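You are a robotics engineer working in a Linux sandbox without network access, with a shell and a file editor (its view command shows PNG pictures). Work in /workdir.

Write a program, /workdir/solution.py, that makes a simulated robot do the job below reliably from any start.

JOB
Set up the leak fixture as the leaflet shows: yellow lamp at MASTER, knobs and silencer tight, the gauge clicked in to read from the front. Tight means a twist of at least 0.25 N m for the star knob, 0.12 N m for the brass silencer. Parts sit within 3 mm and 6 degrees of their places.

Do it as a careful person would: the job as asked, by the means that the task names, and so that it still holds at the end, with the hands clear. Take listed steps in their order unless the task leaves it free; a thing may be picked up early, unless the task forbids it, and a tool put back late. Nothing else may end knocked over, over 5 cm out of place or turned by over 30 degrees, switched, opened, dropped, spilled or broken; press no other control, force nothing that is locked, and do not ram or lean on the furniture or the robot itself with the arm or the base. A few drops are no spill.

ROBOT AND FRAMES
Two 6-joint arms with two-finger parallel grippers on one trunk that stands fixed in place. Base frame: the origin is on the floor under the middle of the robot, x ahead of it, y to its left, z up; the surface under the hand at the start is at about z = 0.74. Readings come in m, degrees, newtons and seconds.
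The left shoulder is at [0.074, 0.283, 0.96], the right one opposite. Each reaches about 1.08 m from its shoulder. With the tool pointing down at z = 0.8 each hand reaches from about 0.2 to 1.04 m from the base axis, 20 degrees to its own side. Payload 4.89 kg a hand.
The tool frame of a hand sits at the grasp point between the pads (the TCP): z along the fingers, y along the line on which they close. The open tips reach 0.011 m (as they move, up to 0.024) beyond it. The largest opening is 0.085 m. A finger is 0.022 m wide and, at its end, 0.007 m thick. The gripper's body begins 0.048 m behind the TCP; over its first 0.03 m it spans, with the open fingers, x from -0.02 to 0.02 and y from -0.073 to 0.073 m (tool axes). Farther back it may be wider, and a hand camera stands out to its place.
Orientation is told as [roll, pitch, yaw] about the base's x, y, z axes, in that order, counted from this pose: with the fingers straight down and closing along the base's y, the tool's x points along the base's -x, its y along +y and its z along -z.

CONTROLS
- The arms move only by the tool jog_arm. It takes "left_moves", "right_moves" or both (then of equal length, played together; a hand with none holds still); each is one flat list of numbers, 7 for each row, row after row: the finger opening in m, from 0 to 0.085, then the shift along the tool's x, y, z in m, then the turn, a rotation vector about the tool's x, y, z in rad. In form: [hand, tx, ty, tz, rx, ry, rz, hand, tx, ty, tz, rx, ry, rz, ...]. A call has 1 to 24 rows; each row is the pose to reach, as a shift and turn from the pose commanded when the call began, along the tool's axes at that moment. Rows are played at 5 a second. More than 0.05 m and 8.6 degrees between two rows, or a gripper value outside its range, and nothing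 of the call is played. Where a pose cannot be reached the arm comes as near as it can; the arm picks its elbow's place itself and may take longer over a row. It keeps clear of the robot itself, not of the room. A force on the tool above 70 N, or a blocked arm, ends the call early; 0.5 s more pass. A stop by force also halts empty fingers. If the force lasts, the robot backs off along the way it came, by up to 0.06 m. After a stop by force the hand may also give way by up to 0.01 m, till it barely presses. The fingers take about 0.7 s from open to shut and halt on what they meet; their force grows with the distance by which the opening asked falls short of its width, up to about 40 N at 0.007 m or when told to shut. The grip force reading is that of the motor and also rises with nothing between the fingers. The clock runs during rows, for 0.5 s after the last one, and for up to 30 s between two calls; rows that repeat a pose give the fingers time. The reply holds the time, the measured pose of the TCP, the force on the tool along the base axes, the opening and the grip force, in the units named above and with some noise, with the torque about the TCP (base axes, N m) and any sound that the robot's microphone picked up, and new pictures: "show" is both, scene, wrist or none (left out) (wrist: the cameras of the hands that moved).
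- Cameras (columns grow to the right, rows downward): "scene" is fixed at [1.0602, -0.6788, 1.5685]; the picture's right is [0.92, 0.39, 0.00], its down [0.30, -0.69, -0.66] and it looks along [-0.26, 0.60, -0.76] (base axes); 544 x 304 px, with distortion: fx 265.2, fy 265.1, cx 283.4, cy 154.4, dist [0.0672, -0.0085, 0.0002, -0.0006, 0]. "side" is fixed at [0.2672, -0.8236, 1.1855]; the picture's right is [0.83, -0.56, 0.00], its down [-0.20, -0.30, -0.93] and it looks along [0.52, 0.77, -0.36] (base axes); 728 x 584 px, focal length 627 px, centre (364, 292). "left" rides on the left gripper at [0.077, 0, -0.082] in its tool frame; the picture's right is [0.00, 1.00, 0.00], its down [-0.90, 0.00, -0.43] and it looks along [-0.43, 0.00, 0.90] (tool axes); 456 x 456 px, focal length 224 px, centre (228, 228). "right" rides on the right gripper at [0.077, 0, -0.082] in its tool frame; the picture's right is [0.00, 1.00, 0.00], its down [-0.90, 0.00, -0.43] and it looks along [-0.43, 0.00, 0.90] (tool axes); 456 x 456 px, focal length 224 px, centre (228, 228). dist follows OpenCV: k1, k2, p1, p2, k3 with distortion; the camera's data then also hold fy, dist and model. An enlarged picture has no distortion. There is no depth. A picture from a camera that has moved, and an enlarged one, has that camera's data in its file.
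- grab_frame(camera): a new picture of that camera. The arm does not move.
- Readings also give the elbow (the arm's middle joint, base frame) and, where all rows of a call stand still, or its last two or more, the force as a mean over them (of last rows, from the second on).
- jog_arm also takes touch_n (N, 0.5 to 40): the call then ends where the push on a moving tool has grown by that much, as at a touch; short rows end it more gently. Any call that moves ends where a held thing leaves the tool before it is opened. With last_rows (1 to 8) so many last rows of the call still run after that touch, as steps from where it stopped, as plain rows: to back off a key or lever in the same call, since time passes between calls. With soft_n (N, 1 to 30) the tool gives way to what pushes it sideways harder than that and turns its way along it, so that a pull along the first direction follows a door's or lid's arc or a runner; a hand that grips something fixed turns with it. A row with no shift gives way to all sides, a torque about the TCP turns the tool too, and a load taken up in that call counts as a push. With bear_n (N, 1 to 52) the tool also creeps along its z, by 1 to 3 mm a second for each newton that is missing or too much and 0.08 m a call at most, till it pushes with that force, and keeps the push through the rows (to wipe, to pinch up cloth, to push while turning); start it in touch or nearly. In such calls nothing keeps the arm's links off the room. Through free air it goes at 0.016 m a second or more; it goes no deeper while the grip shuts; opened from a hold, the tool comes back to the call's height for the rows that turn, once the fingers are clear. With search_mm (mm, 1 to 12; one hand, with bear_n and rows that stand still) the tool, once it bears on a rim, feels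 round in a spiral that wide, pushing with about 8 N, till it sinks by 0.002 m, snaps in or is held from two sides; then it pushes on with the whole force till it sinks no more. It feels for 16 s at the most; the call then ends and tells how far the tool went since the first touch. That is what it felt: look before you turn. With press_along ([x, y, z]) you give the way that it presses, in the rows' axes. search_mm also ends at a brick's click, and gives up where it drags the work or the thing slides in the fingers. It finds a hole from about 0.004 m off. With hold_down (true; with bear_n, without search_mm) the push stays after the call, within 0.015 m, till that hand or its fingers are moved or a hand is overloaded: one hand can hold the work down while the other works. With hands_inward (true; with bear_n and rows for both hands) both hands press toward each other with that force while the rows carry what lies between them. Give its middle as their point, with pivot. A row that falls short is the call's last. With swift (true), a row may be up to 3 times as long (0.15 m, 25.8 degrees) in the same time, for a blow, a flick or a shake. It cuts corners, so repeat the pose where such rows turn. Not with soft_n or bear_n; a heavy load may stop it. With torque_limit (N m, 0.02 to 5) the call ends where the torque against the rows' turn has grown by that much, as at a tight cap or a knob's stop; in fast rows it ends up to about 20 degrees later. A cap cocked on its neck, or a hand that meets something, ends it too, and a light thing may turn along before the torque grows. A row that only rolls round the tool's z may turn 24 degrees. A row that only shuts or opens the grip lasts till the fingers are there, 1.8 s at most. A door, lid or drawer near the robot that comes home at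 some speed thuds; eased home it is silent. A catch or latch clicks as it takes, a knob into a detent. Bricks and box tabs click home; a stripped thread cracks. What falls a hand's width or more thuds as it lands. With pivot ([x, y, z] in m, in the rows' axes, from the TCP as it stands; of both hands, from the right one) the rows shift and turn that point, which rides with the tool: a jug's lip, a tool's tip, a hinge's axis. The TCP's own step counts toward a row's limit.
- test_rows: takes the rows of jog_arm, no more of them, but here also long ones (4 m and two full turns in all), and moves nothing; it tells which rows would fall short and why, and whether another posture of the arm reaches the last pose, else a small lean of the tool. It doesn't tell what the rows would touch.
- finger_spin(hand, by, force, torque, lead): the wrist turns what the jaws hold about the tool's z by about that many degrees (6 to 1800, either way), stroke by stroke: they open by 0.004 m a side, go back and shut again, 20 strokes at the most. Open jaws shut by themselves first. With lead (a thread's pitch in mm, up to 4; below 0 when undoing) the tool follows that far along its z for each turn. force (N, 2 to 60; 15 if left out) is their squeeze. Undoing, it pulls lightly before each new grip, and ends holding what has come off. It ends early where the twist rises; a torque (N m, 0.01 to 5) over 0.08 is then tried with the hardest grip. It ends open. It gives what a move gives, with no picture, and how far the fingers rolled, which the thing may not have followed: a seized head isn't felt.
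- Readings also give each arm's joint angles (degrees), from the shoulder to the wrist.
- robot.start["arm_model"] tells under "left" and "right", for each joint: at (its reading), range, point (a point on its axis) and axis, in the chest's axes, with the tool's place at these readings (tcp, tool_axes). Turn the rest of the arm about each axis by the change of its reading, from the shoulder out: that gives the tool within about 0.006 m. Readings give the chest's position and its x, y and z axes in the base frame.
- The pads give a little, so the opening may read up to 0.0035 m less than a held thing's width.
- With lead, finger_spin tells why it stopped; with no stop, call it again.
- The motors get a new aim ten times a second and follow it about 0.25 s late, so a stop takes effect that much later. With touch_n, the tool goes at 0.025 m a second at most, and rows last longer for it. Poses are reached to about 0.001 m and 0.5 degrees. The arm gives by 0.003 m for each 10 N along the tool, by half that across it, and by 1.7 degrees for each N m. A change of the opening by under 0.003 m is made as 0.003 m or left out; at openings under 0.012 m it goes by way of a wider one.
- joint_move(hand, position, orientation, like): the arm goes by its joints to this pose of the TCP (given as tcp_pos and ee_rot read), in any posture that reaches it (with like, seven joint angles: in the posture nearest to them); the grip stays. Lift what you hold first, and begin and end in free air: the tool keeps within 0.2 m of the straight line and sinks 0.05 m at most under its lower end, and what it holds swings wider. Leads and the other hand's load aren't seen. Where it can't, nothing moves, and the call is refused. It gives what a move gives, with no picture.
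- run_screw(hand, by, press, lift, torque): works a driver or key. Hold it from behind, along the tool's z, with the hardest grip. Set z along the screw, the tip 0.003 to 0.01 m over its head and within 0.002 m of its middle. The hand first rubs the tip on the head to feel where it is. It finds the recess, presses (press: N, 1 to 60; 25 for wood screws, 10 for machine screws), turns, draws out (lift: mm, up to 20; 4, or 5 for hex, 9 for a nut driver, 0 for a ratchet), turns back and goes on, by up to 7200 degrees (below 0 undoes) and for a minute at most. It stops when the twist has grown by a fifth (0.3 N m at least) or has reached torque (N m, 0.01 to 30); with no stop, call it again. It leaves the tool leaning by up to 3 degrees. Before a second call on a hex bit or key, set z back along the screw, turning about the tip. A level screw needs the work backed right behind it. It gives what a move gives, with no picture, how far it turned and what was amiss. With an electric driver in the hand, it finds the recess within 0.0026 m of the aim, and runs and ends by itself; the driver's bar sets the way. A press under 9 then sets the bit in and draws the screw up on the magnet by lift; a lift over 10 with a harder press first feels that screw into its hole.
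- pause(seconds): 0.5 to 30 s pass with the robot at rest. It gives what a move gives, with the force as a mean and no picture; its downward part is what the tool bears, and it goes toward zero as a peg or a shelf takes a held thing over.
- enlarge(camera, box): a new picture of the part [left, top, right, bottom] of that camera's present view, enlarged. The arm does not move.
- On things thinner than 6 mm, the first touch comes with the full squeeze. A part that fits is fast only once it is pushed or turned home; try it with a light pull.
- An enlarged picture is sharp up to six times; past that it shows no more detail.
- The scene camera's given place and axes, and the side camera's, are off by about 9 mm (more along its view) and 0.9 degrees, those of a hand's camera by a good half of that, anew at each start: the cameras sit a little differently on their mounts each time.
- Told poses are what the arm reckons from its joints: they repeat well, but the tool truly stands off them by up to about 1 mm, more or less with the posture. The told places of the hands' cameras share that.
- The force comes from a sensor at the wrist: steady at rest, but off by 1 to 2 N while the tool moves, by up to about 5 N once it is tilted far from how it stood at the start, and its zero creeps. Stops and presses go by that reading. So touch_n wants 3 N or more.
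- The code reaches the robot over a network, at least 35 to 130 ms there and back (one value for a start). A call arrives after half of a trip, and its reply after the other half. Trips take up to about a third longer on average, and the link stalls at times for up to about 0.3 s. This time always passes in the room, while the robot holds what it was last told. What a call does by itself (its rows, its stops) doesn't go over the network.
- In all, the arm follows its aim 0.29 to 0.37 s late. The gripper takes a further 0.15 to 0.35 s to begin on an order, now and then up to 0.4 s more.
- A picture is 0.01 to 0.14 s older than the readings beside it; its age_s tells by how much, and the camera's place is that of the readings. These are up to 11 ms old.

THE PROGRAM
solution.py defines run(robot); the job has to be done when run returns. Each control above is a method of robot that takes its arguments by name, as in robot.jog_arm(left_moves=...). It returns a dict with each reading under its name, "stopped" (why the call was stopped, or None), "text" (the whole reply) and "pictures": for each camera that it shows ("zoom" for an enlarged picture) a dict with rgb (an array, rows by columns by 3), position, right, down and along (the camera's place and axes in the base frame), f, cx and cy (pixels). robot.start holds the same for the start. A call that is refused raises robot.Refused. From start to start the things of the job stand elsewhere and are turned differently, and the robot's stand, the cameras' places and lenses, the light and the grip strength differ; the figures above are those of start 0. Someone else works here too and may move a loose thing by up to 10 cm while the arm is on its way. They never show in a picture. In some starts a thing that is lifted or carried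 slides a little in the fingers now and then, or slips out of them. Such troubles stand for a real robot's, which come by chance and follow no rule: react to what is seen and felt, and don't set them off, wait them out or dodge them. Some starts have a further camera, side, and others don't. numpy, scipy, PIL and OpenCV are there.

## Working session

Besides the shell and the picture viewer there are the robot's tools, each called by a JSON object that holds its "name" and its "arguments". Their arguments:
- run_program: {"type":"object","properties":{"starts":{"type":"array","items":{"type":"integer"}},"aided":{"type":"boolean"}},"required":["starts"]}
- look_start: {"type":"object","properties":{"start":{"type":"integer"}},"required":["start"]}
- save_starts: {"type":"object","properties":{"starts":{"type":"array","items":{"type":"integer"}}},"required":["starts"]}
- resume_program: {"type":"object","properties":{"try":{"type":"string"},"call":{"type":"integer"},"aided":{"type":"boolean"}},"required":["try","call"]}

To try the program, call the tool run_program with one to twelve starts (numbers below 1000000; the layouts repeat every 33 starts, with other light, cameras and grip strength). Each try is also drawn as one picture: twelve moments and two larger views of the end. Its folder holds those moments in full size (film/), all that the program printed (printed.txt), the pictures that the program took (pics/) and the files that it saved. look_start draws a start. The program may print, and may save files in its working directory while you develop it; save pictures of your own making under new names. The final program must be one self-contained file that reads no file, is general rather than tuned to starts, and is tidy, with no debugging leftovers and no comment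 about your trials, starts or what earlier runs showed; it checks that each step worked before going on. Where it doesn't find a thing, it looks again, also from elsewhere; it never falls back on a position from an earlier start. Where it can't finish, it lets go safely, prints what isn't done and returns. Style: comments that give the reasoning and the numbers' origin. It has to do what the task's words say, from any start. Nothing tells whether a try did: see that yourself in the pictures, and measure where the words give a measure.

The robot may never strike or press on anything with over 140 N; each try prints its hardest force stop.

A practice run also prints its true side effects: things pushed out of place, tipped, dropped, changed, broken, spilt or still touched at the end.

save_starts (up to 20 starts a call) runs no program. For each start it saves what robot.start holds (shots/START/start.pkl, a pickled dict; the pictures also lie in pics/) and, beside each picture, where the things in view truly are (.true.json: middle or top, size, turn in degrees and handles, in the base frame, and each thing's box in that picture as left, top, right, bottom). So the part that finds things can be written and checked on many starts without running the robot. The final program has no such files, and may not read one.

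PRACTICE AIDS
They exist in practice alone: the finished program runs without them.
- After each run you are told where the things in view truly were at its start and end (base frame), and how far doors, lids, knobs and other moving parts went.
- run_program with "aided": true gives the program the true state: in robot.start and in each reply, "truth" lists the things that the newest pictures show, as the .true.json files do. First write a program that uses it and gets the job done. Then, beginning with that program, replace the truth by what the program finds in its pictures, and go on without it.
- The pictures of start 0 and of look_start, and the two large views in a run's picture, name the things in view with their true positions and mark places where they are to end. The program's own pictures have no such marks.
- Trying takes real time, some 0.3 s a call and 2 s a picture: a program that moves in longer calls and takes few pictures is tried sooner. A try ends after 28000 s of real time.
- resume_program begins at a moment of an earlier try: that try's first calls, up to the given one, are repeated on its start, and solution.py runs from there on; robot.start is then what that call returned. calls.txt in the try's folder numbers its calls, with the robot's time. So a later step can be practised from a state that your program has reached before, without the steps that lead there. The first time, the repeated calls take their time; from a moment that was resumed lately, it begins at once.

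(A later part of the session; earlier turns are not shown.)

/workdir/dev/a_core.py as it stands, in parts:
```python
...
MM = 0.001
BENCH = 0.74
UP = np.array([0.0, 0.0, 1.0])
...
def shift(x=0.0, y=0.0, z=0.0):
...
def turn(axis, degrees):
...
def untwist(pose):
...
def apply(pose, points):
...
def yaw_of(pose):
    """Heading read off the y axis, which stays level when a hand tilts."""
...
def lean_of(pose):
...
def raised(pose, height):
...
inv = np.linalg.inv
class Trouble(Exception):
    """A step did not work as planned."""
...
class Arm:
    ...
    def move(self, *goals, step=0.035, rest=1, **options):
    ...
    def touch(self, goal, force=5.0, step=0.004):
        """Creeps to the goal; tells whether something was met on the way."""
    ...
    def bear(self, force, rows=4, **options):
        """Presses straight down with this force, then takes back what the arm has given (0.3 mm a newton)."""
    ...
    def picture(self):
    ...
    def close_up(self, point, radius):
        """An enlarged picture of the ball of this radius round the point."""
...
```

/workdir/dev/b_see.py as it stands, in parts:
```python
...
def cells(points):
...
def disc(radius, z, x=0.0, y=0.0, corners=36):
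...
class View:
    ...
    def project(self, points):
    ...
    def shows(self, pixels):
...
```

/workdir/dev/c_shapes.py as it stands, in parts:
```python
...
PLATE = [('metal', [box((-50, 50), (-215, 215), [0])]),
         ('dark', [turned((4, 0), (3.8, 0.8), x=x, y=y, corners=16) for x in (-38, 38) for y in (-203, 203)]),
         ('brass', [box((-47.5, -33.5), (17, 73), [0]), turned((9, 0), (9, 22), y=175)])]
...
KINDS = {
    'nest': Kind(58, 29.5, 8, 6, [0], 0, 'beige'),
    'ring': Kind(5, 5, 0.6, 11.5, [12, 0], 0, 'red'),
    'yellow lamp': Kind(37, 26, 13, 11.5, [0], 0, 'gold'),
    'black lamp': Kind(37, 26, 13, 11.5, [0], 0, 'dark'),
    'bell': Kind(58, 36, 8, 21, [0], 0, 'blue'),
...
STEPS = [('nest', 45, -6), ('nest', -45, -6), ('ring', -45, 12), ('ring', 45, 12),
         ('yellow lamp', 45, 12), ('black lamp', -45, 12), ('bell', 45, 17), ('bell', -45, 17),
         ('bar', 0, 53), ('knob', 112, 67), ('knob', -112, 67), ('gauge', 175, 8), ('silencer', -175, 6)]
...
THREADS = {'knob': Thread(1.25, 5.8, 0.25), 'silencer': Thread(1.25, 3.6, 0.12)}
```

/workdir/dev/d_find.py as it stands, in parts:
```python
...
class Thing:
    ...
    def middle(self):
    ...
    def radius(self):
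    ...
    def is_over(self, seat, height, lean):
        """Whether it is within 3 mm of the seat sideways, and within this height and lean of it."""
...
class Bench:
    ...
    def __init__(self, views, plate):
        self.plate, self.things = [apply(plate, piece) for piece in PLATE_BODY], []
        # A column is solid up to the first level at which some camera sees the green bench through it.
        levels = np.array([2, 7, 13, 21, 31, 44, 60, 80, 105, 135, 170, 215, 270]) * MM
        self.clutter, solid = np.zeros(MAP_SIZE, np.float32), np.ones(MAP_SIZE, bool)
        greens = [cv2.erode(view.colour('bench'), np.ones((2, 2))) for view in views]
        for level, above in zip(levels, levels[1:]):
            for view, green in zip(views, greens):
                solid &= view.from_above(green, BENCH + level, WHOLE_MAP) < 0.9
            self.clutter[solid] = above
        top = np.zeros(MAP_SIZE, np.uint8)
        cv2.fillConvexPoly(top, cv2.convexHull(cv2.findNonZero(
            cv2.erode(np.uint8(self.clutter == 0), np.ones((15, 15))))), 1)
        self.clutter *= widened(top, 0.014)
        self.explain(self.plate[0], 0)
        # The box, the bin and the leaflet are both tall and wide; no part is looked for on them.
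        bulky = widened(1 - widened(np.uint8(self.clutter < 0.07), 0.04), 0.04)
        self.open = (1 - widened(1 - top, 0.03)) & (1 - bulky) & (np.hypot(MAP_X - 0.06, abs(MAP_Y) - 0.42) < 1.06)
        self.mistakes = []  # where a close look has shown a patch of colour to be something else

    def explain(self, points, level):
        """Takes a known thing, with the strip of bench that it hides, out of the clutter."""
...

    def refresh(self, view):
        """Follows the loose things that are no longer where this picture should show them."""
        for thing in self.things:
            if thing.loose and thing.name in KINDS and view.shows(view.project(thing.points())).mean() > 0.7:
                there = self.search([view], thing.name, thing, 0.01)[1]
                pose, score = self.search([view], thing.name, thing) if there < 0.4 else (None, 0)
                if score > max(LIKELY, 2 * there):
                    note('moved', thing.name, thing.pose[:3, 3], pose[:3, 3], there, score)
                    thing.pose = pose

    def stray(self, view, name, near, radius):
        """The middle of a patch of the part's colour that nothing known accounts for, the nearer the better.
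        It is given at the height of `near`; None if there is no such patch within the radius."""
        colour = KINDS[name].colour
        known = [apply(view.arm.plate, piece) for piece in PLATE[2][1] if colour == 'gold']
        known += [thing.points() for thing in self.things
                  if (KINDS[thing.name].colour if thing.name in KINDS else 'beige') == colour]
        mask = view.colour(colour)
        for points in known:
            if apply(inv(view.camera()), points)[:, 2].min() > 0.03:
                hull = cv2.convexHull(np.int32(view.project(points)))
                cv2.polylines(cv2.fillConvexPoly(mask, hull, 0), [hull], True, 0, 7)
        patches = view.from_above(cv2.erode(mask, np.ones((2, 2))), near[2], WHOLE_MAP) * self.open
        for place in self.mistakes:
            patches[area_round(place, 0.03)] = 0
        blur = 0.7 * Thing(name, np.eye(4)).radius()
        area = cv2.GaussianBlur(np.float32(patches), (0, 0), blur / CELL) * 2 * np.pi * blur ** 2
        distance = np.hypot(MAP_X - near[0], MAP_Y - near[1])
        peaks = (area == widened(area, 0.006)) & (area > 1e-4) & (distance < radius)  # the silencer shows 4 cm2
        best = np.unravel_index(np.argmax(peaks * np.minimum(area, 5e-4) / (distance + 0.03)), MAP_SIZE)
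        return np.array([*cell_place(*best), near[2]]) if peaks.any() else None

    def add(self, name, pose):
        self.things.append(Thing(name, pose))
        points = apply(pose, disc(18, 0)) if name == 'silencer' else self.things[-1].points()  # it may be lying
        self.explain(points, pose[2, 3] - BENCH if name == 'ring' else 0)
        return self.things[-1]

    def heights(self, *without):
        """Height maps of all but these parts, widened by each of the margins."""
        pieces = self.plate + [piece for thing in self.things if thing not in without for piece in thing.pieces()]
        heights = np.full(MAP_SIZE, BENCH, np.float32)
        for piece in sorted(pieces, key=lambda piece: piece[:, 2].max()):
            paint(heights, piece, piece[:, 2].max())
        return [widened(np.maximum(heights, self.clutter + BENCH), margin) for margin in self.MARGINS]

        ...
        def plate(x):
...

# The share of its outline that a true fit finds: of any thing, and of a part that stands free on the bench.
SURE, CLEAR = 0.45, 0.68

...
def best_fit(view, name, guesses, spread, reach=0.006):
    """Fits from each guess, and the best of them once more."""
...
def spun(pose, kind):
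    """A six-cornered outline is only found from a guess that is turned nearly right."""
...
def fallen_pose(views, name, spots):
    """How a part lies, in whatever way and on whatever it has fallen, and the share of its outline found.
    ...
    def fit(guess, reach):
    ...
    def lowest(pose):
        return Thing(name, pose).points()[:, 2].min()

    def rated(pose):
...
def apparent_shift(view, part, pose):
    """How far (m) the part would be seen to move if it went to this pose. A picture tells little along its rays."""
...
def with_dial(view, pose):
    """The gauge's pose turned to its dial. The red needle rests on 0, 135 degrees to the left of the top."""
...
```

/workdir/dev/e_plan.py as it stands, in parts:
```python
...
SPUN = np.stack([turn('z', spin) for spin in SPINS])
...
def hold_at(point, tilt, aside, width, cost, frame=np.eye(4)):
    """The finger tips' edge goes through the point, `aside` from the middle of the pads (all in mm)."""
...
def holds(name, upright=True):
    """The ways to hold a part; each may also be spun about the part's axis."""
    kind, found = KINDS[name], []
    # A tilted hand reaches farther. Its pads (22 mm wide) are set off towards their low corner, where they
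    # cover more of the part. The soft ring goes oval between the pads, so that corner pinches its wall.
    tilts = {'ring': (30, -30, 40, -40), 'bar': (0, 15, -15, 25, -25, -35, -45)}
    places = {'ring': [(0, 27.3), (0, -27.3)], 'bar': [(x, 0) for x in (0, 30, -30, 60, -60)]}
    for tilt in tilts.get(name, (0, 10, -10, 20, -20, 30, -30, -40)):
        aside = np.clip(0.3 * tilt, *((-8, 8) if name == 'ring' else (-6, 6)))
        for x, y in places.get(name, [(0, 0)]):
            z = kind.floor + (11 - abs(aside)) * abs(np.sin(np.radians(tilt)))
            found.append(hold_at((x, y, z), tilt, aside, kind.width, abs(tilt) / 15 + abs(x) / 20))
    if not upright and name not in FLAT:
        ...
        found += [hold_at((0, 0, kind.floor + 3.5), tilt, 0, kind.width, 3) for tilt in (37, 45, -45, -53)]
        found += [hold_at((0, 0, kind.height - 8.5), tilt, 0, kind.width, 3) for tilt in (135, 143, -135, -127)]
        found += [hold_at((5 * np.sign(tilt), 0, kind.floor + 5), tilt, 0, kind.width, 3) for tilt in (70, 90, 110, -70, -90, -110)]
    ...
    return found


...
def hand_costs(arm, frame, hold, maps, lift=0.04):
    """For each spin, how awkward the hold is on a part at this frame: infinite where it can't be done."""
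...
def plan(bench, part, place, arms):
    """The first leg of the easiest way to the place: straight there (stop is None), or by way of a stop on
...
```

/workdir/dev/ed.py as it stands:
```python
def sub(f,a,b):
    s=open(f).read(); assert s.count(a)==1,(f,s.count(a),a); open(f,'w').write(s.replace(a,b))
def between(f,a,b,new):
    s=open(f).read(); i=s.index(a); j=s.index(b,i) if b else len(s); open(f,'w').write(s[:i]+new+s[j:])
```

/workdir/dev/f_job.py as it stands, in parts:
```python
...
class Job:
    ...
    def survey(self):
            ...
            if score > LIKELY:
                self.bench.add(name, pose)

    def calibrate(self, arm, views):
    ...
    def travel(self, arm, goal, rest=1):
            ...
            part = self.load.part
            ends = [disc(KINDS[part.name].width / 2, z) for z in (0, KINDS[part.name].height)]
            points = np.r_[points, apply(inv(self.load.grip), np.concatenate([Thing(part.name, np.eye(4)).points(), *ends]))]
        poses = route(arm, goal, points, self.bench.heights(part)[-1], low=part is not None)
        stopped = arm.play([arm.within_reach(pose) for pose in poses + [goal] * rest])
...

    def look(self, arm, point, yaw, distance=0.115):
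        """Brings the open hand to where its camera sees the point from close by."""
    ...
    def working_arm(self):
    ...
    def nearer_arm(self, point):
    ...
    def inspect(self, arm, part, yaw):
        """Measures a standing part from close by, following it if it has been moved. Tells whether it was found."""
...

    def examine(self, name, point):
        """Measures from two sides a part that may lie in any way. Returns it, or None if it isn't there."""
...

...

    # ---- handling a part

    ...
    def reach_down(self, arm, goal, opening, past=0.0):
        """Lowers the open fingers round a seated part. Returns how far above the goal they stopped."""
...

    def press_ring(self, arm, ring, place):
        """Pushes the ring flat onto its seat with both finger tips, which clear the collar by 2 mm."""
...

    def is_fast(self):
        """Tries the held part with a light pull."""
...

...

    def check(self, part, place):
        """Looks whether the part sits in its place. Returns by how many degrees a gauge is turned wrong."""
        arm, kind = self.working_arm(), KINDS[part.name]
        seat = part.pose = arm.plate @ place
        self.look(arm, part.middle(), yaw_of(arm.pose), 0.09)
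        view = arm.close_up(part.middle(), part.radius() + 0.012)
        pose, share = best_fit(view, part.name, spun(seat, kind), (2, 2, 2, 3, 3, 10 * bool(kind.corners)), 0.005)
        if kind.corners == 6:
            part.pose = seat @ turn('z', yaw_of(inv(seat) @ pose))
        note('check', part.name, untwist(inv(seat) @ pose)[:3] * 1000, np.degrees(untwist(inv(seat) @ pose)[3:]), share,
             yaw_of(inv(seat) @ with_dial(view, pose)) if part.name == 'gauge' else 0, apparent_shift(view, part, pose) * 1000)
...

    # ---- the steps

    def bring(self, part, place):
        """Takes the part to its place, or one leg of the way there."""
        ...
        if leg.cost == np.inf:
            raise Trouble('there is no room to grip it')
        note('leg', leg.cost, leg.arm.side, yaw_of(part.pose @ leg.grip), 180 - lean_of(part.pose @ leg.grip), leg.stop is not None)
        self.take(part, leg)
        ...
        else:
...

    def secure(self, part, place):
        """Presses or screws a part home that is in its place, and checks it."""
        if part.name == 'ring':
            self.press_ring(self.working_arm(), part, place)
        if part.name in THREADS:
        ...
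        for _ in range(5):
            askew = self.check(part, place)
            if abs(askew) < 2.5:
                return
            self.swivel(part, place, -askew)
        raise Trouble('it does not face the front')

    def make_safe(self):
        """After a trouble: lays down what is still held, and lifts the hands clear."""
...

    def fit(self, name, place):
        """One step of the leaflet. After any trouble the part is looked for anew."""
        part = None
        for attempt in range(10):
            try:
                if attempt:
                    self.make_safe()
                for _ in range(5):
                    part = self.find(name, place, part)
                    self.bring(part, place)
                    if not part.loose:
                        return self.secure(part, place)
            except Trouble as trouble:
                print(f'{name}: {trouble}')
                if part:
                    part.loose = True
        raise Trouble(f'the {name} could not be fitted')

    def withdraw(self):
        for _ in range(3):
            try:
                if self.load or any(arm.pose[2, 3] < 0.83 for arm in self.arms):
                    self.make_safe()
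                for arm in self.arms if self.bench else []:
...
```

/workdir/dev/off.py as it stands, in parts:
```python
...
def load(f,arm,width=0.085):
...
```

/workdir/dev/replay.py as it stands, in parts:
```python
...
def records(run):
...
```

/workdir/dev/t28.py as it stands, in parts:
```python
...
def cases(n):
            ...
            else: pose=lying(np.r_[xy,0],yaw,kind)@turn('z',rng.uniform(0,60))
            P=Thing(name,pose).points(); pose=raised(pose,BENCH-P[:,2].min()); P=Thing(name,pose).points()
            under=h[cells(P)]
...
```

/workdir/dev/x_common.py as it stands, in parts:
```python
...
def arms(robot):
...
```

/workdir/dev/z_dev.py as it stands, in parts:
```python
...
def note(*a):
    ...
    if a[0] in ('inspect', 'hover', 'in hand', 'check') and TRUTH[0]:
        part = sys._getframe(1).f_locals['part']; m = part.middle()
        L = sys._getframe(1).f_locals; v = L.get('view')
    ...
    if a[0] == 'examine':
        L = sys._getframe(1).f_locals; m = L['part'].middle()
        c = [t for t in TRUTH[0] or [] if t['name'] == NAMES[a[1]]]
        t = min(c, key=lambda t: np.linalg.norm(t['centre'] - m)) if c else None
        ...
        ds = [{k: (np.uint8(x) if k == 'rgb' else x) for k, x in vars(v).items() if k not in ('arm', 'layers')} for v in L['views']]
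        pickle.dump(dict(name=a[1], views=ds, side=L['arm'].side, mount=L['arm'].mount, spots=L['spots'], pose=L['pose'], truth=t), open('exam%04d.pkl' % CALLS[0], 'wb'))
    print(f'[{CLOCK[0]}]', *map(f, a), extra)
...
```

```bash
cd /workdir/dev; python3 - <<'E'
from ed import *
# --- ring press
between('f_job.py','    def press_ring(','    def is_fast(','''    def press_ring(self, arm, place):
        """Pushes the ring flat onto its seat with both finger tips, which clear the collar by 2 mm,
        or by more if one has landed on it."""
        seat = arm.plate @ place
        maps = self.bench.heights(*[thing for thing in self.bench.things if not thing.loose])
        for opening in (51.5, 54.5):
            ways = [hold_at((0, 0, 5.5), tilt, 9 * np.sign(tilt), opening, tilt / 15) for tilt in (0, 10, 20, 30)]
            costs = np.array([hand_costs(arm, seat, way, maps) for way in ways])
            if costs.min() == np.inf:
                raise Trouble('there is no room to press it down')
            way, spin = np.unravel_index(costs.argmin(), costs.shape)
            goal = seat @ SPUN[spin] @ ways[way].pose
            if self.reach_down(arm, goal, opening * MM, 4 * MM) > 1.5 * MM:
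                arm.bear(10)
            note('pressed', (arm.pose[2, 3] - goal[2, 3]) * 1000)
            down = arm.pose[2, 3] < goal[2, 3] + 3 * MM
            arm.move(raised(arm.pose, 0.03), step=0.02)
            if down:
                return

    def drag(self, part):
        """Draws a part that the fingers can't get round out of its corner, with their tips pressed lightly on it."""
        arm, maps, points = self.nearer_arm(part.middle()), self.bench.heights(part), part.points()
        way = min(disc(40, 0, corners=16), key=lambda way: sum(
            np.mean(heights[cells(points + way * t)] > points[:, 2] + 2 * MM) for heights in maps for t in (0.25, 0.5, 1)))
        top = shift(*part.middle()[:2], points[:, 2].max() - 2 * MM)
        ways = [hold_at((0, 0, 0), tilt, 9 * np.sign(tilt), 0, tilt / 15) for tilt in (0, 10, 20, 30, 40)]
        costs = np.array([hand_costs(arm, top, hold, maps) + hand_costs(arm, shift(*way) @ top, hold, maps) for hold in ways])
        if costs.min() == np.inf:
            raise Trouble('there is no room to grip it')
        hold, spin = np.unravel_index(costs.argmin(), costs.shape)
        self.reach_down(arm, top @ SPUN[spin] @ ways[hold].pose, 0, 8 * MM)
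        arm.touch(shift(*way) @ arm.pose, 15)
        note('dragged', way * 1000)
        arm.move(raised(arm.pose, 0.045), step=0.02)
        part.pose = shift(*way / 2) @ part.pose

''')
sub('f_job.py','self.press_ring(self.working_arm(), part, place)','self.press_ring(self.working_arm(), place)')
sub('f_job.py','''            raise Trouble('there is no room to grip it')
        note('leg',''','''            return self.drag(part)
        note('leg',''')
# --- check
between('f_job.py','    def check(self','    # ---- the steps','''    def check(self, part, place):
        """Makes sure that the part sits in its place. One picture can mislead, so a doubt is settled from two sides."""
        seat = part.pose = self.working_arm().plate @ place
        if not self.seen_in_place(part, place):
            found = self.examine(part, part.middle())
            if found is None or not found.is_over(seat, 3 * MM, 6):
                raise Trouble('it does not sit in its place')
            part.pose = found.pose

''')
sub('f_job.py','''            askew = self.check(part, place)
            if abs(askew) < 2.5:
                return
''','''            self.check(part, place)
            askew = yaw_of(inv(self.working_arm().plate @ place) @ part.pose)
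            if part.name != 'gauge' or abs(askew) < 2.5:
                return
''')
between('f_job.py','    def examine(self','    # ---- handling a part','''    def seen_in_place(self, part, place):
        """Whether a close look shows the part in its place. If so, its pose is set there, turned as it is seen."""
        arm, kind = self.working_arm(), KINDS[part.name]
        seated = Thing(part.name, arm.plate @ place)
        self.look(arm, seated.middle(), yaw_of(arm.pose), 0.09)
        view = arm.close_up(seated.middle(), seated.radius() + 0.012)
        pose, share = best_fit(view, part.name, spun(seated.pose, kind), (2, 2, 2, 3, 3, 10 * bool(kind.corners)), 0.005)
        if part.name == 'gauge':
            pose = with_dial(view, pose)
        spin = turn('z', yaw_of(inv(seated.pose) @ pose) * (part.name != 'bar'))
        note('check', part.name, untwist(inv(seated.pose) @ pose)[:3] * 1000, np.degrees(untwist(inv(seated.pose) @ pose)[3:]), share, 0, apparent_shift(view, seated, pose @ inv(spin)) * 1000)
        if share < SURE or apparent_shift(view, seated, pose @ inv(spin)) > 2.5 * MM:
            return False
        part.pose = seated.pose @ spin
        return True

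    def examine(self, part, point):
        """Measures from two sides a part that may lie at the point in any way. Returns what is seen, or None."""
        arm, views, spots = self.nearer_arm(point), [], []
        for yaw in (50 * arm.sign, -50 * arm.sign):
            self.look(arm, point, yaw, 0.1 + part.radius())
            spots.append(self.bench.stray(arm.picture(), part, point, 0.06))
            if spots[-1] is None:
                return None
            views.append(arm.close_up(spots[-1], part.radius() + 0.02))
        pose, share = fallen_pose(views, part.name, spots)
        note('examine', part.name, Thing(part.name, pose).middle(), yaw_of(pose), lean_of(pose), share, spots)
        return Thing(part.name, pose) if share > PLAIN else None

    def hunt(self, part):
        """Looks for a part round its last place, and then all over the bench."""
        last_seen, mistakes = part.middle()[:2], []
        places = sorted(product((0.88, 0.6), (0.15, 0.45, -0.15, -0.45)), key=lambda place: np.linalg.norm(place - last_seen))
        for place in (last_seen, *places):
            arm, point = self.nearer_arm(place), np.array([*place, BENCH + 0.025])
            self.look(arm, point, 0, 0.22)
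            view = arm.picture()
            self.bench.refresh(view, but=part)
            for _ in range(3):
                spot = self.bench.stray(view, part, point, 0.25, mistakes)
                note('hunt', part.name, point, spot)
                if spot is None:
                    break
                found = self.examine(part, spot)
                if found:
                    return self.bench.put(part, found.pose)
                mistakes.append(spot)
        raise Trouble('it was not found')

    def find(self, part, place):
        """Measures anew where a loose part is."""
        seat = self.arms[0].plate @ place
        if np.linalg.norm((part.middle() - seat[:3, 3])[:2]) < 0.04 and self.seen_in_place(part, place):
            return
        if lean_of(part.pose) < 30:
            leg = plan(self.bench, part, place, self.arms)
            arm, yaw = (leg.arm, yaw_of(part.pose @ leg.grip)) if leg.cost < np.inf else (self.nearer_arm(part.middle()), 0)
            if self.inspect(arm, part, yaw):
                return
        self.hunt(part)

''')
between('f_job.py','    def fit(self, name','    def withdraw(','''    def fit(self, name, place):
        """One step of the leaflet. After any trouble the part is looked for anew."""
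        # Of two like parts, that on the side of the place. One that the survey has missed is looked for first.
        parts = [thing for thing in self.bench.things if thing.name == name and thing.loose]
        part = max(parts, key=lambda part: part.pose[1, 3] * place[1, 3], default=None)
        for attempt in range(10):
            try:
                if attempt:
                    self.make_safe()
                if part is None:
                    part = self.hunt(Thing(name, shift(0.7, 0, BENCH)))
                for _ in range(5):
                    self.find(part, place)
                    self.bring(part, place)
                    if not part.loose:
                        return self.secure(part, place)
            except Trouble as trouble:
                print(f'{name}: {trouble}')
                if part:
                    part.loose = True
        raise Trouble(f'the {name} could not be fitted')

''')
sub('f_job.py','''                self.bench.add(name, pose)
''','''                self.bench.put(Thing(name, pose), pose)
''')
sub('f_job.py','''            ends = [disc(KINDS[part.name].width / 2, z) for z in (0, KINDS[part.name].height)]
            points = np.r_[points, apply(inv(self.load.grip), np.concatenate([Thing(part.name, np.eye(4)).points(), *ends]))]
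''','''            points = np.r_[points, Thing(part.name, inv(self.load.grip)).points()]
''')
# --- bench
sub('d_find.py','''        self.mistakes = []  # where a close look has shown a patch of colour to be something else
''','')
sub('d_find.py','''    def refresh(self, view):''','''    def refresh(self, view, but=None):''')
sub('d_find.py','''            if thing.loose and thing.name in KINDS and view''','''            if thing.loose and thing.name in KINDS and thing is not but and view''')
between('d_find.py','    def stray(','        mask = view.colour(colour)','''    def stray(self, view, part, near, radius, mistakes=()):
        """The middle of a patch of the part's colour that no other thing accounts for, the nearer the better.
        It is given at the height of `near`; None if there is no such patch within the radius."""
        colour = KINDS[part.name].colour
        known = [apply(view.arm.plate, piece) for piece in PLATE[2][1] if colour == 'gold']
        known += [thing.points() for thing in self.things
                  if thing is not part and (KINDS[thing.name].colour if thing.name in KINDS else 'beige') == colour]
''')
sub('d_find.py','for place in self.mistakes:','for place in mistakes:')
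sub('d_find.py','blur = 0.7 * Thing(name, np.eye(4)).radius()','blur = 0.7 * part.radius()')
between('d_find.py','    def add(self','    def heights(','''    def put(self, thing, pose):
        """Enters a thing that has been found."""
        thing.pose = pose
        if thing not in self.things:
            self.things.append(thing)
        points = apply(pose, disc(18, 0)) if thing.name == 'silencer' else thing.points()  # it may be lying
        self.explain(points, pose[2, 3] - BENCH if thing.name == 'ring' else 0)
        return thing

''')
sub('d_find.py','''# The share of its outline that a true fit finds: of any thing, and of a part that stands free on the bench.
SURE, CLEAR = 0.45, 0.68''','''# The share of its outline that a true fit finds: of any thing, of a fallen part that is let take any pose,
# and of a part that stands free on the bench.
SURE, PLAIN, CLEAR = 0.45, 0.55, 0.68''')
sub('d_find.py','''        return Thing(name, pose).points()[:, 2].min()
''','''        return min(Thing(name, pose).points()[:, 2].min(), apply(pose, kind.height * MM * UP)[2])
''')
sub('e_plan.py','''        found += [hold_at((0, 0, kind.height - 8.5), tilt, 0, kind.width, 3) for tilt in (135, 143, -135, -127)]''',
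'''        found += [hold_at((0, 0, kind.height - below), tilt, 0, kind.width, cost)
                  for tilt in (135, 143, -135, -127) for below, cost in ((8.5, 3), (10.5, 5))]''')
sub('z_dev.py',"""m = L['part'].middle()
        c = [t for t in TRUTH[0] or []""","""m = Thing(a[1], L['pose']).middle()
        c = [t for t in TRUTH[0] or []""")
sub('z_dev.py',"""part = sys._getframe(1).f_locals['part']; m""","""part = sys._getframe(1).f_locals.get('seated') or sys._getframe(1).f_locals['part']; m""")
sub('z_dev.py',"""        pickle.dump(dict(name=a[1], views=ds""","""        pickle.dump(dict(name=a[1], views=ds""")
E
cat > fast.py <<'E'
Job.tighten = lambda *a: None
_check = Job.check
Job.check = lambda self, part, place: None if part.name in THREADS else _check(self, part, place)
E
./mk; sed -i 's/P=Thing(name,pose).points(); pose=raised(pose,BENCH-P\[:,2\].min())/P=Thing(name,pose).points(); pose=raised(pose,BENCH-min(P[:,2].min(),apply(pose,kind.height*MM*UP)[2]))/' t28.py; time python3 t28.py 300
```

```text
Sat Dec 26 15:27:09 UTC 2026
('bell', 'flip', 'bench') 14 14
('bell', 'side', 'bench') 24 24
('bell', 'up', 'bench') 26 26
('gauge', 'side', 'bench') 21 22
('knob', 'flip', 'bench') 25 25
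('knob', 'flip', 'plate') 3 3
('knob', 'tilt', 'bench') 28 30
('knob', 'tilt', 'plate') 1 1
('lamp', 'flip', 'bench') 8 8
('lamp', 'flip', 'plate') 3 3
('lamp', 'side', 'bench') 25 28
('lamp', 'side', 'plate') 1 1
('lamp', 'up', 'bench') 22 22
('lamp', 'up', 'plate') 3 3
('nest', 'flip', 'plate') 4 4
('nest', 'side', 'bench') 15 16
('nest', 'side', 'plate') 18 19
('nest', 'up', 'bench') 6 6
('nest', 'up', 'plate') 8 8
('silencer', 'side', 'bench') 33 34
('silencer', 'side', 'plate') 3 3
fail 9 of 300 time 0.23109611329333338 0.42960644999999986
real	0m37.606s
user	1m10.280s
sys	0m1.900s
```

```bash
cd /workdir/dev; python3 - <<'E'
from ed import *
between('d_find.py','    def put(self','    def heights(','''    def put(self, thing, pose):
        """Enters a thing where it has been found. The clutter there was the thing itself, unless it came later."""
        thing.pose = pose
        points = apply(pose, disc(18, 0)) if thing.name == 'silencer' else thing.points()  # it may be lying
        if thing not in self.things or np.mean(self.clutter[cells(thing.points())] > 0) > 0.7:
            self.explain(points, pose[2, 3] - BENCH if thing.name == 'ring' else 0)
        if thing not in self.things:
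            self.things.append(thing)
        return thing

''')
E
cat > t30.py <<'E'
from replay import *
import collections
res=collections.defaultdict(list)
nxt={'nest':['ring','yellow lamp','black lamp'],'ring':['yellow lamp','black lamp','bell'],'yellow lamp':['bell'],'black lamp':['bell'],'bell':['bar'],'bar':['knob','gauge','silencer']}
for run in ['020_start5','020_start6','020_start7','020_start15','021_start9','021_start10','017_start2','017_start4']:
    for r in records(run):
        if r.what!='check': continue
        for name in [r.name]+nxt.get(r.name,[]):
            y0=(inv(r.v.arm.plate)@r.pose)[1,3]
            _,y,z=min([s for s in STEPS if s[0]==name],key=lambda s:abs(s[1]*MM-y0))
            seated=Thing(name,r.v.arm.plate@shift(0,y*MM,z*MM)@turn('z',90*(name=='bar'))); kind=KINDS[name]
            if not r.v.shows(r.v.project(seated.middle()[None]))[0]: continue
            pose, share = best_fit(r.v, name, spun(seated.pose, kind), (2, 2, 2, 3, 3, 10 * bool(kind.corners)), 0.005)
            spin = turn('z', yaw_of(inv(seated.pose) @ pose) * (name != 'bar'))
            res[(name,'true' if name==r.name else 'empty')].append((round(share,2),round(apparent_shift(r.v,seated,pose@inv(spin))*1000,1)))
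for k in sorted(res): print(k,' '.join(f'{a}/{b}' for a,b in sorted(res[k],reverse=k[1]=='empty')[:14]))
E
python3 t30.py
```

```text
('bar', 'empty') 0.35/1.7 0.29/2.8 0.28/0.3 0.27/2.9 0.27/2.4 0.25/3.7 0.24/2.5 0.18/5.1 0.0/2.6 0.0/1.9 0.0/0.0
('bar', 'true') 0.57/1.0 0.65/1.7 0.72/0.7 0.72/1.3 0.76/2.2 0.82/1.4 0.88/1.1 0.9/0.7
('bell', 'empty') 0.22/3.8 0.2/4.1 0.18/3.5 0.18/2.5 0.18/2.4 0.17/4.4 0.17/2.9 0.17/1.4 0.16/3.3 0.16/3.1 0.16/2.2 0.15/6.0 0.15/4.6 0.15/4.4
('bell', 'true') 0.77/2.1 0.78/1.7 0.78/2.0 0.79/1.9 0.84/0.9 0.87/0.7 0.93/0.8 0.94/1.2 0.95/0.7 0.95/0.8 0.95/0.8 0.95/0.9 0.96/0.5 0.96/0.5
('black lamp', 'empty') 0.27/3.4 0.26/2.4 0.24/3.1 0.24/3.0 0.24/2.6 0.23/7.7 0.23/2.7 0.22/5.1 0.21/3.2 0.21/2.5 0.21/2.4 0.21/1.9 0.2/3.5 0.17/2.3
('black lamp', 'true') 0.59/1.2 0.64/1.1 0.67/1.2 0.68/0.5 0.68/1.2 0.68/1.2 0.7/1.5 0.7/1.8
('gauge', 'empty') 0.18/4.6 0.17/1.8 0.16/2.7 0.13/6.6 0.12/3.7 0.11/6.6
('gauge', 'true') 0.93/1.1 0.95/0.8 0.96/0.6 0.96/0.7 0.96/1.0 0.96/1.4 0.96/1.4 0.96/1.7 0.97/0.4 0.97/0.8 0.97/0.9 0.99/1.3
('knob', 'empty') 0.34/6.2 0.0/1.7 0.0/0.0 0.0/0.0 0.0/0.0 0.0/0.0 0.0/0.0
('knob', 'true') 0.84/0.2 0.86/0.3 0.87/0.5 0.89/1.2 0.89/3.4 0.9/0.5 0.91/0.3 0.92/0.3 0.92/4.4 0.93/3.0 0.94/1.1 0.95/4.0
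('nest', 'true') 0.98/0.8 0.98/0.8 0.98/0.8 0.98/1.0 0.98/2.4 0.99/0.6 0.99/0.9 0.99/0.9 0.99/1.9 1.0/1.0 1.0/1.0 1.0/1.1 1.0/1.4 1.0/1.5
('ring', 'empty') 0.22/3.0 0.15/2.8 0.13/5.7 0.12/6.7 0.11/3.5 0.11/2.6 0.09/4.4 0.07/5.8 0.05/5.1 0.05/3.3 0.04/4.9 0.04/2.9 0.0/4.3 0.0/4.0
('ring', 'true') 0.76/0.5 0.76/0.8 0.76/0.9 0.76/1.1 0.76/1.3 0.77/0.4 0.77/0.5 0.77/0.7 0.77/0.8 0.77/1.0 0.77/1.0 0.77/1.1 0.77/1.3 0.77/1.7
('silencer', 'empty') 0.0/3.0 0.0/0.0
('silencer', 'true') 0.73/2.3 0.75/0.4 0.76/1.8 0.78/1.4 0.83/0.7 0.87/0.7
('yellow lamp', 'empty') 0.29/2.6 0.29/2.4 0.24/4.7 0.23/5.3 0.21/1.3 0.2/4.2 0.2/2.7 0.18/2.6 0.18/1.6 0.16/2.1 0.16/1.7 0.16/1.6 0.15/2.0 0.15/1.4
('yellow lamp', 'true') 0.69/0.2 0.7/0.9 0.71/0.3 0.71/0.5 0.72/0.4 0.73/1.1 0.74/1.3 0.75/0.7
```

```bash
cd /workdir; python3 - <<'E'
import pickle,glob
for f in sorted(glob.glob('shots/*/start.pkl'),key=lambda s:int(s.split('/')[1])):
    d=pickle.load(open(f,'rb'))
    print(f.split('/')[1],{k:(p['rgb'].shape[:2],round(p['f']),'dist' in p, round(p['cx']),round(p['cy'])) for k,p in d['pictures'].items()})
E
```

```text
0 {'scene': ((304, 544), 265, True, 283, 154), 'right': ((456, 456), 224, False, 228, 228), 'left': ((456, 456), 224, False, 228, 228), 'side': ((584, 728), 627, False, 364, 292)}
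1 {'scene': ((304, 544), 410, True, 283, 154), 'right': ((456, 456), 224, False, 228, 228), 'left': ((456, 456), 224, False, 228, 228), 'side': ((584, 728), 802, False, 364, 292)}
2 {'scene': ((304, 544), 300, True, 283, 154), 'right': ((456, 456), 224, False, 228, 228), 'left': ((456, 456), 224, False, 228, 228), 'side': ((584, 728), 802, False, 364, 292)}
3 {'scene': ((304, 544), 303, True, 283, 154), 'right': ((456, 456), 224, False, 228, 228), 'left': ((456, 456), 224, False, 228, 228), 'side': ((584, 728), 627, False, 364, 292)}
4 {'scene': ((304, 544), 295, True, 283, 154), 'right': ((456, 456), 224, False, 228, 228), 'left': ((456, 456), 224, False, 228, 228), 'side': ((584, 728), 669, False, 364, 292)}
5 {'scene': ((304, 544), 259, True, 283, 154), 'right': ((456, 456), 224, False, 228, 228), 'left': ((456, 456), 224, False, 228, 228), 'side': ((584, 728), 773, False, 364, 292)}
6 {'scene': ((304, 544), 299, True, 283, 154), 'right': ((456, 456), 224, False, 228, 228), 'left': ((456, 456), 224, False, 228, 228), 'side': ((584, 728), 802, False, 364, 292)}
7 {'scene': ((304, 544), 338, True, 283, 154), 'right': ((456, 456), 224, False, 228, 228), 'left': ((456, 456), 224, False, 228, 228), 'side': ((584, 728), 650, False, 364, 292)}
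8 {'scene': ((304, 544), 410, True, 283, 154), 'right': ((456, 456), 224, False, 228, 228), 'left': ((456, 456), 224, False, 228, 228), 'side': ((584, 728), 628, False, 364, 292)}
9 {'scene': ((304, 544), 315, True, 283, 154), 'right': ((456, 456), 224, False, 228, 228), 'left': ((456, 456), 224, False, 228, 228), 'side': ((584, 728), 661, False, 364, 292)}
10 {'scene': ((304, 544), 346, True, 283, 154), 'right': ((456, 456), 224, False, 228, 228), 'left': ((456, 456), 224, False, 228, 228), 'side': ((584, 728), 802, False, 364, 292)}
11 {'scene': ((304, 544), 397, True, 283, 154), 'right': ((456, 456), 224, False, 228, 228), 'left': ((456, 456), 224, False, 228, 228), 'side': ((584, 728), 802, False, 364, 292)}
12 {'scene': ((304, 544), 301, True, 283, 154), 'right': ((456, 456), 224, False, 228, 228), 'left': ((456, 456), 224, False, 228, 228), 'side': ((584, 728), 802, False, 364, 292)}
13 {'scene': ((304, 544), 325, True, 283, 154), 'right': ((456, 456), 224, False, 228, 228), 'left': ((456, 456), 224, False, 228, 228), 'side': ((584, 728), 710, False, 364, 292)}
14 {'scene': ((304, 544), 325, True, 283, 154), 'right': ((456, 456), 224, False, 228, 228), 'left': ((456, 456), 224, False, 228, 228), 'side': ((584, 728), 672, False, 364, 292)}
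15 {'scene': ((304, 544), 341, True, 283, 154), 'right': ((456, 456), 224, False, 228, 228), 'left': ((456, 456), 224, False, 228, 228), 'side': ((584, 728), 756, False, 364, 292)}
16 {'scene': ((304, 544), 302, True, 283, 154), 'right': ((456, 456), 224, False, 228, 228), 'left': ((456, 456), 224, False, 228, 228), 'side': ((584, 728), 641, False, 364, 292)}
17 {'scene': ((304, 544), 410, True, 283, 154), 'right': ((456, 456), 224, False, 228, 228), 'left': ((456, 456), 224, False, 228, 228), 'side': ((584, 728), 802, False, 364, 292)}
18 {'scene': ((304, 544), 328, True, 283, 154), 'right': ((456, 456), 224, False, 228, 228), 'left': ((456, 456), 224, False, 228, 228), 'side': ((584, 728), 697, False, 364, 292)}
19 {'scene': ((304, 544), 348, True, 283, 154), 'right': ((456, 456), 224, False, 228, 228), 'left': ((456, 456), 224, False, 228, 228), 'side': ((584, 728), 802, False, 364, 292)}
```

```bash
cd /workdir/dev; sed -i 's/^SEED = .*/SEED = 2/' drop.py; cat fast.py drop.py > r.py; ./mk r.py
```

```text
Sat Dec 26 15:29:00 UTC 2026
```

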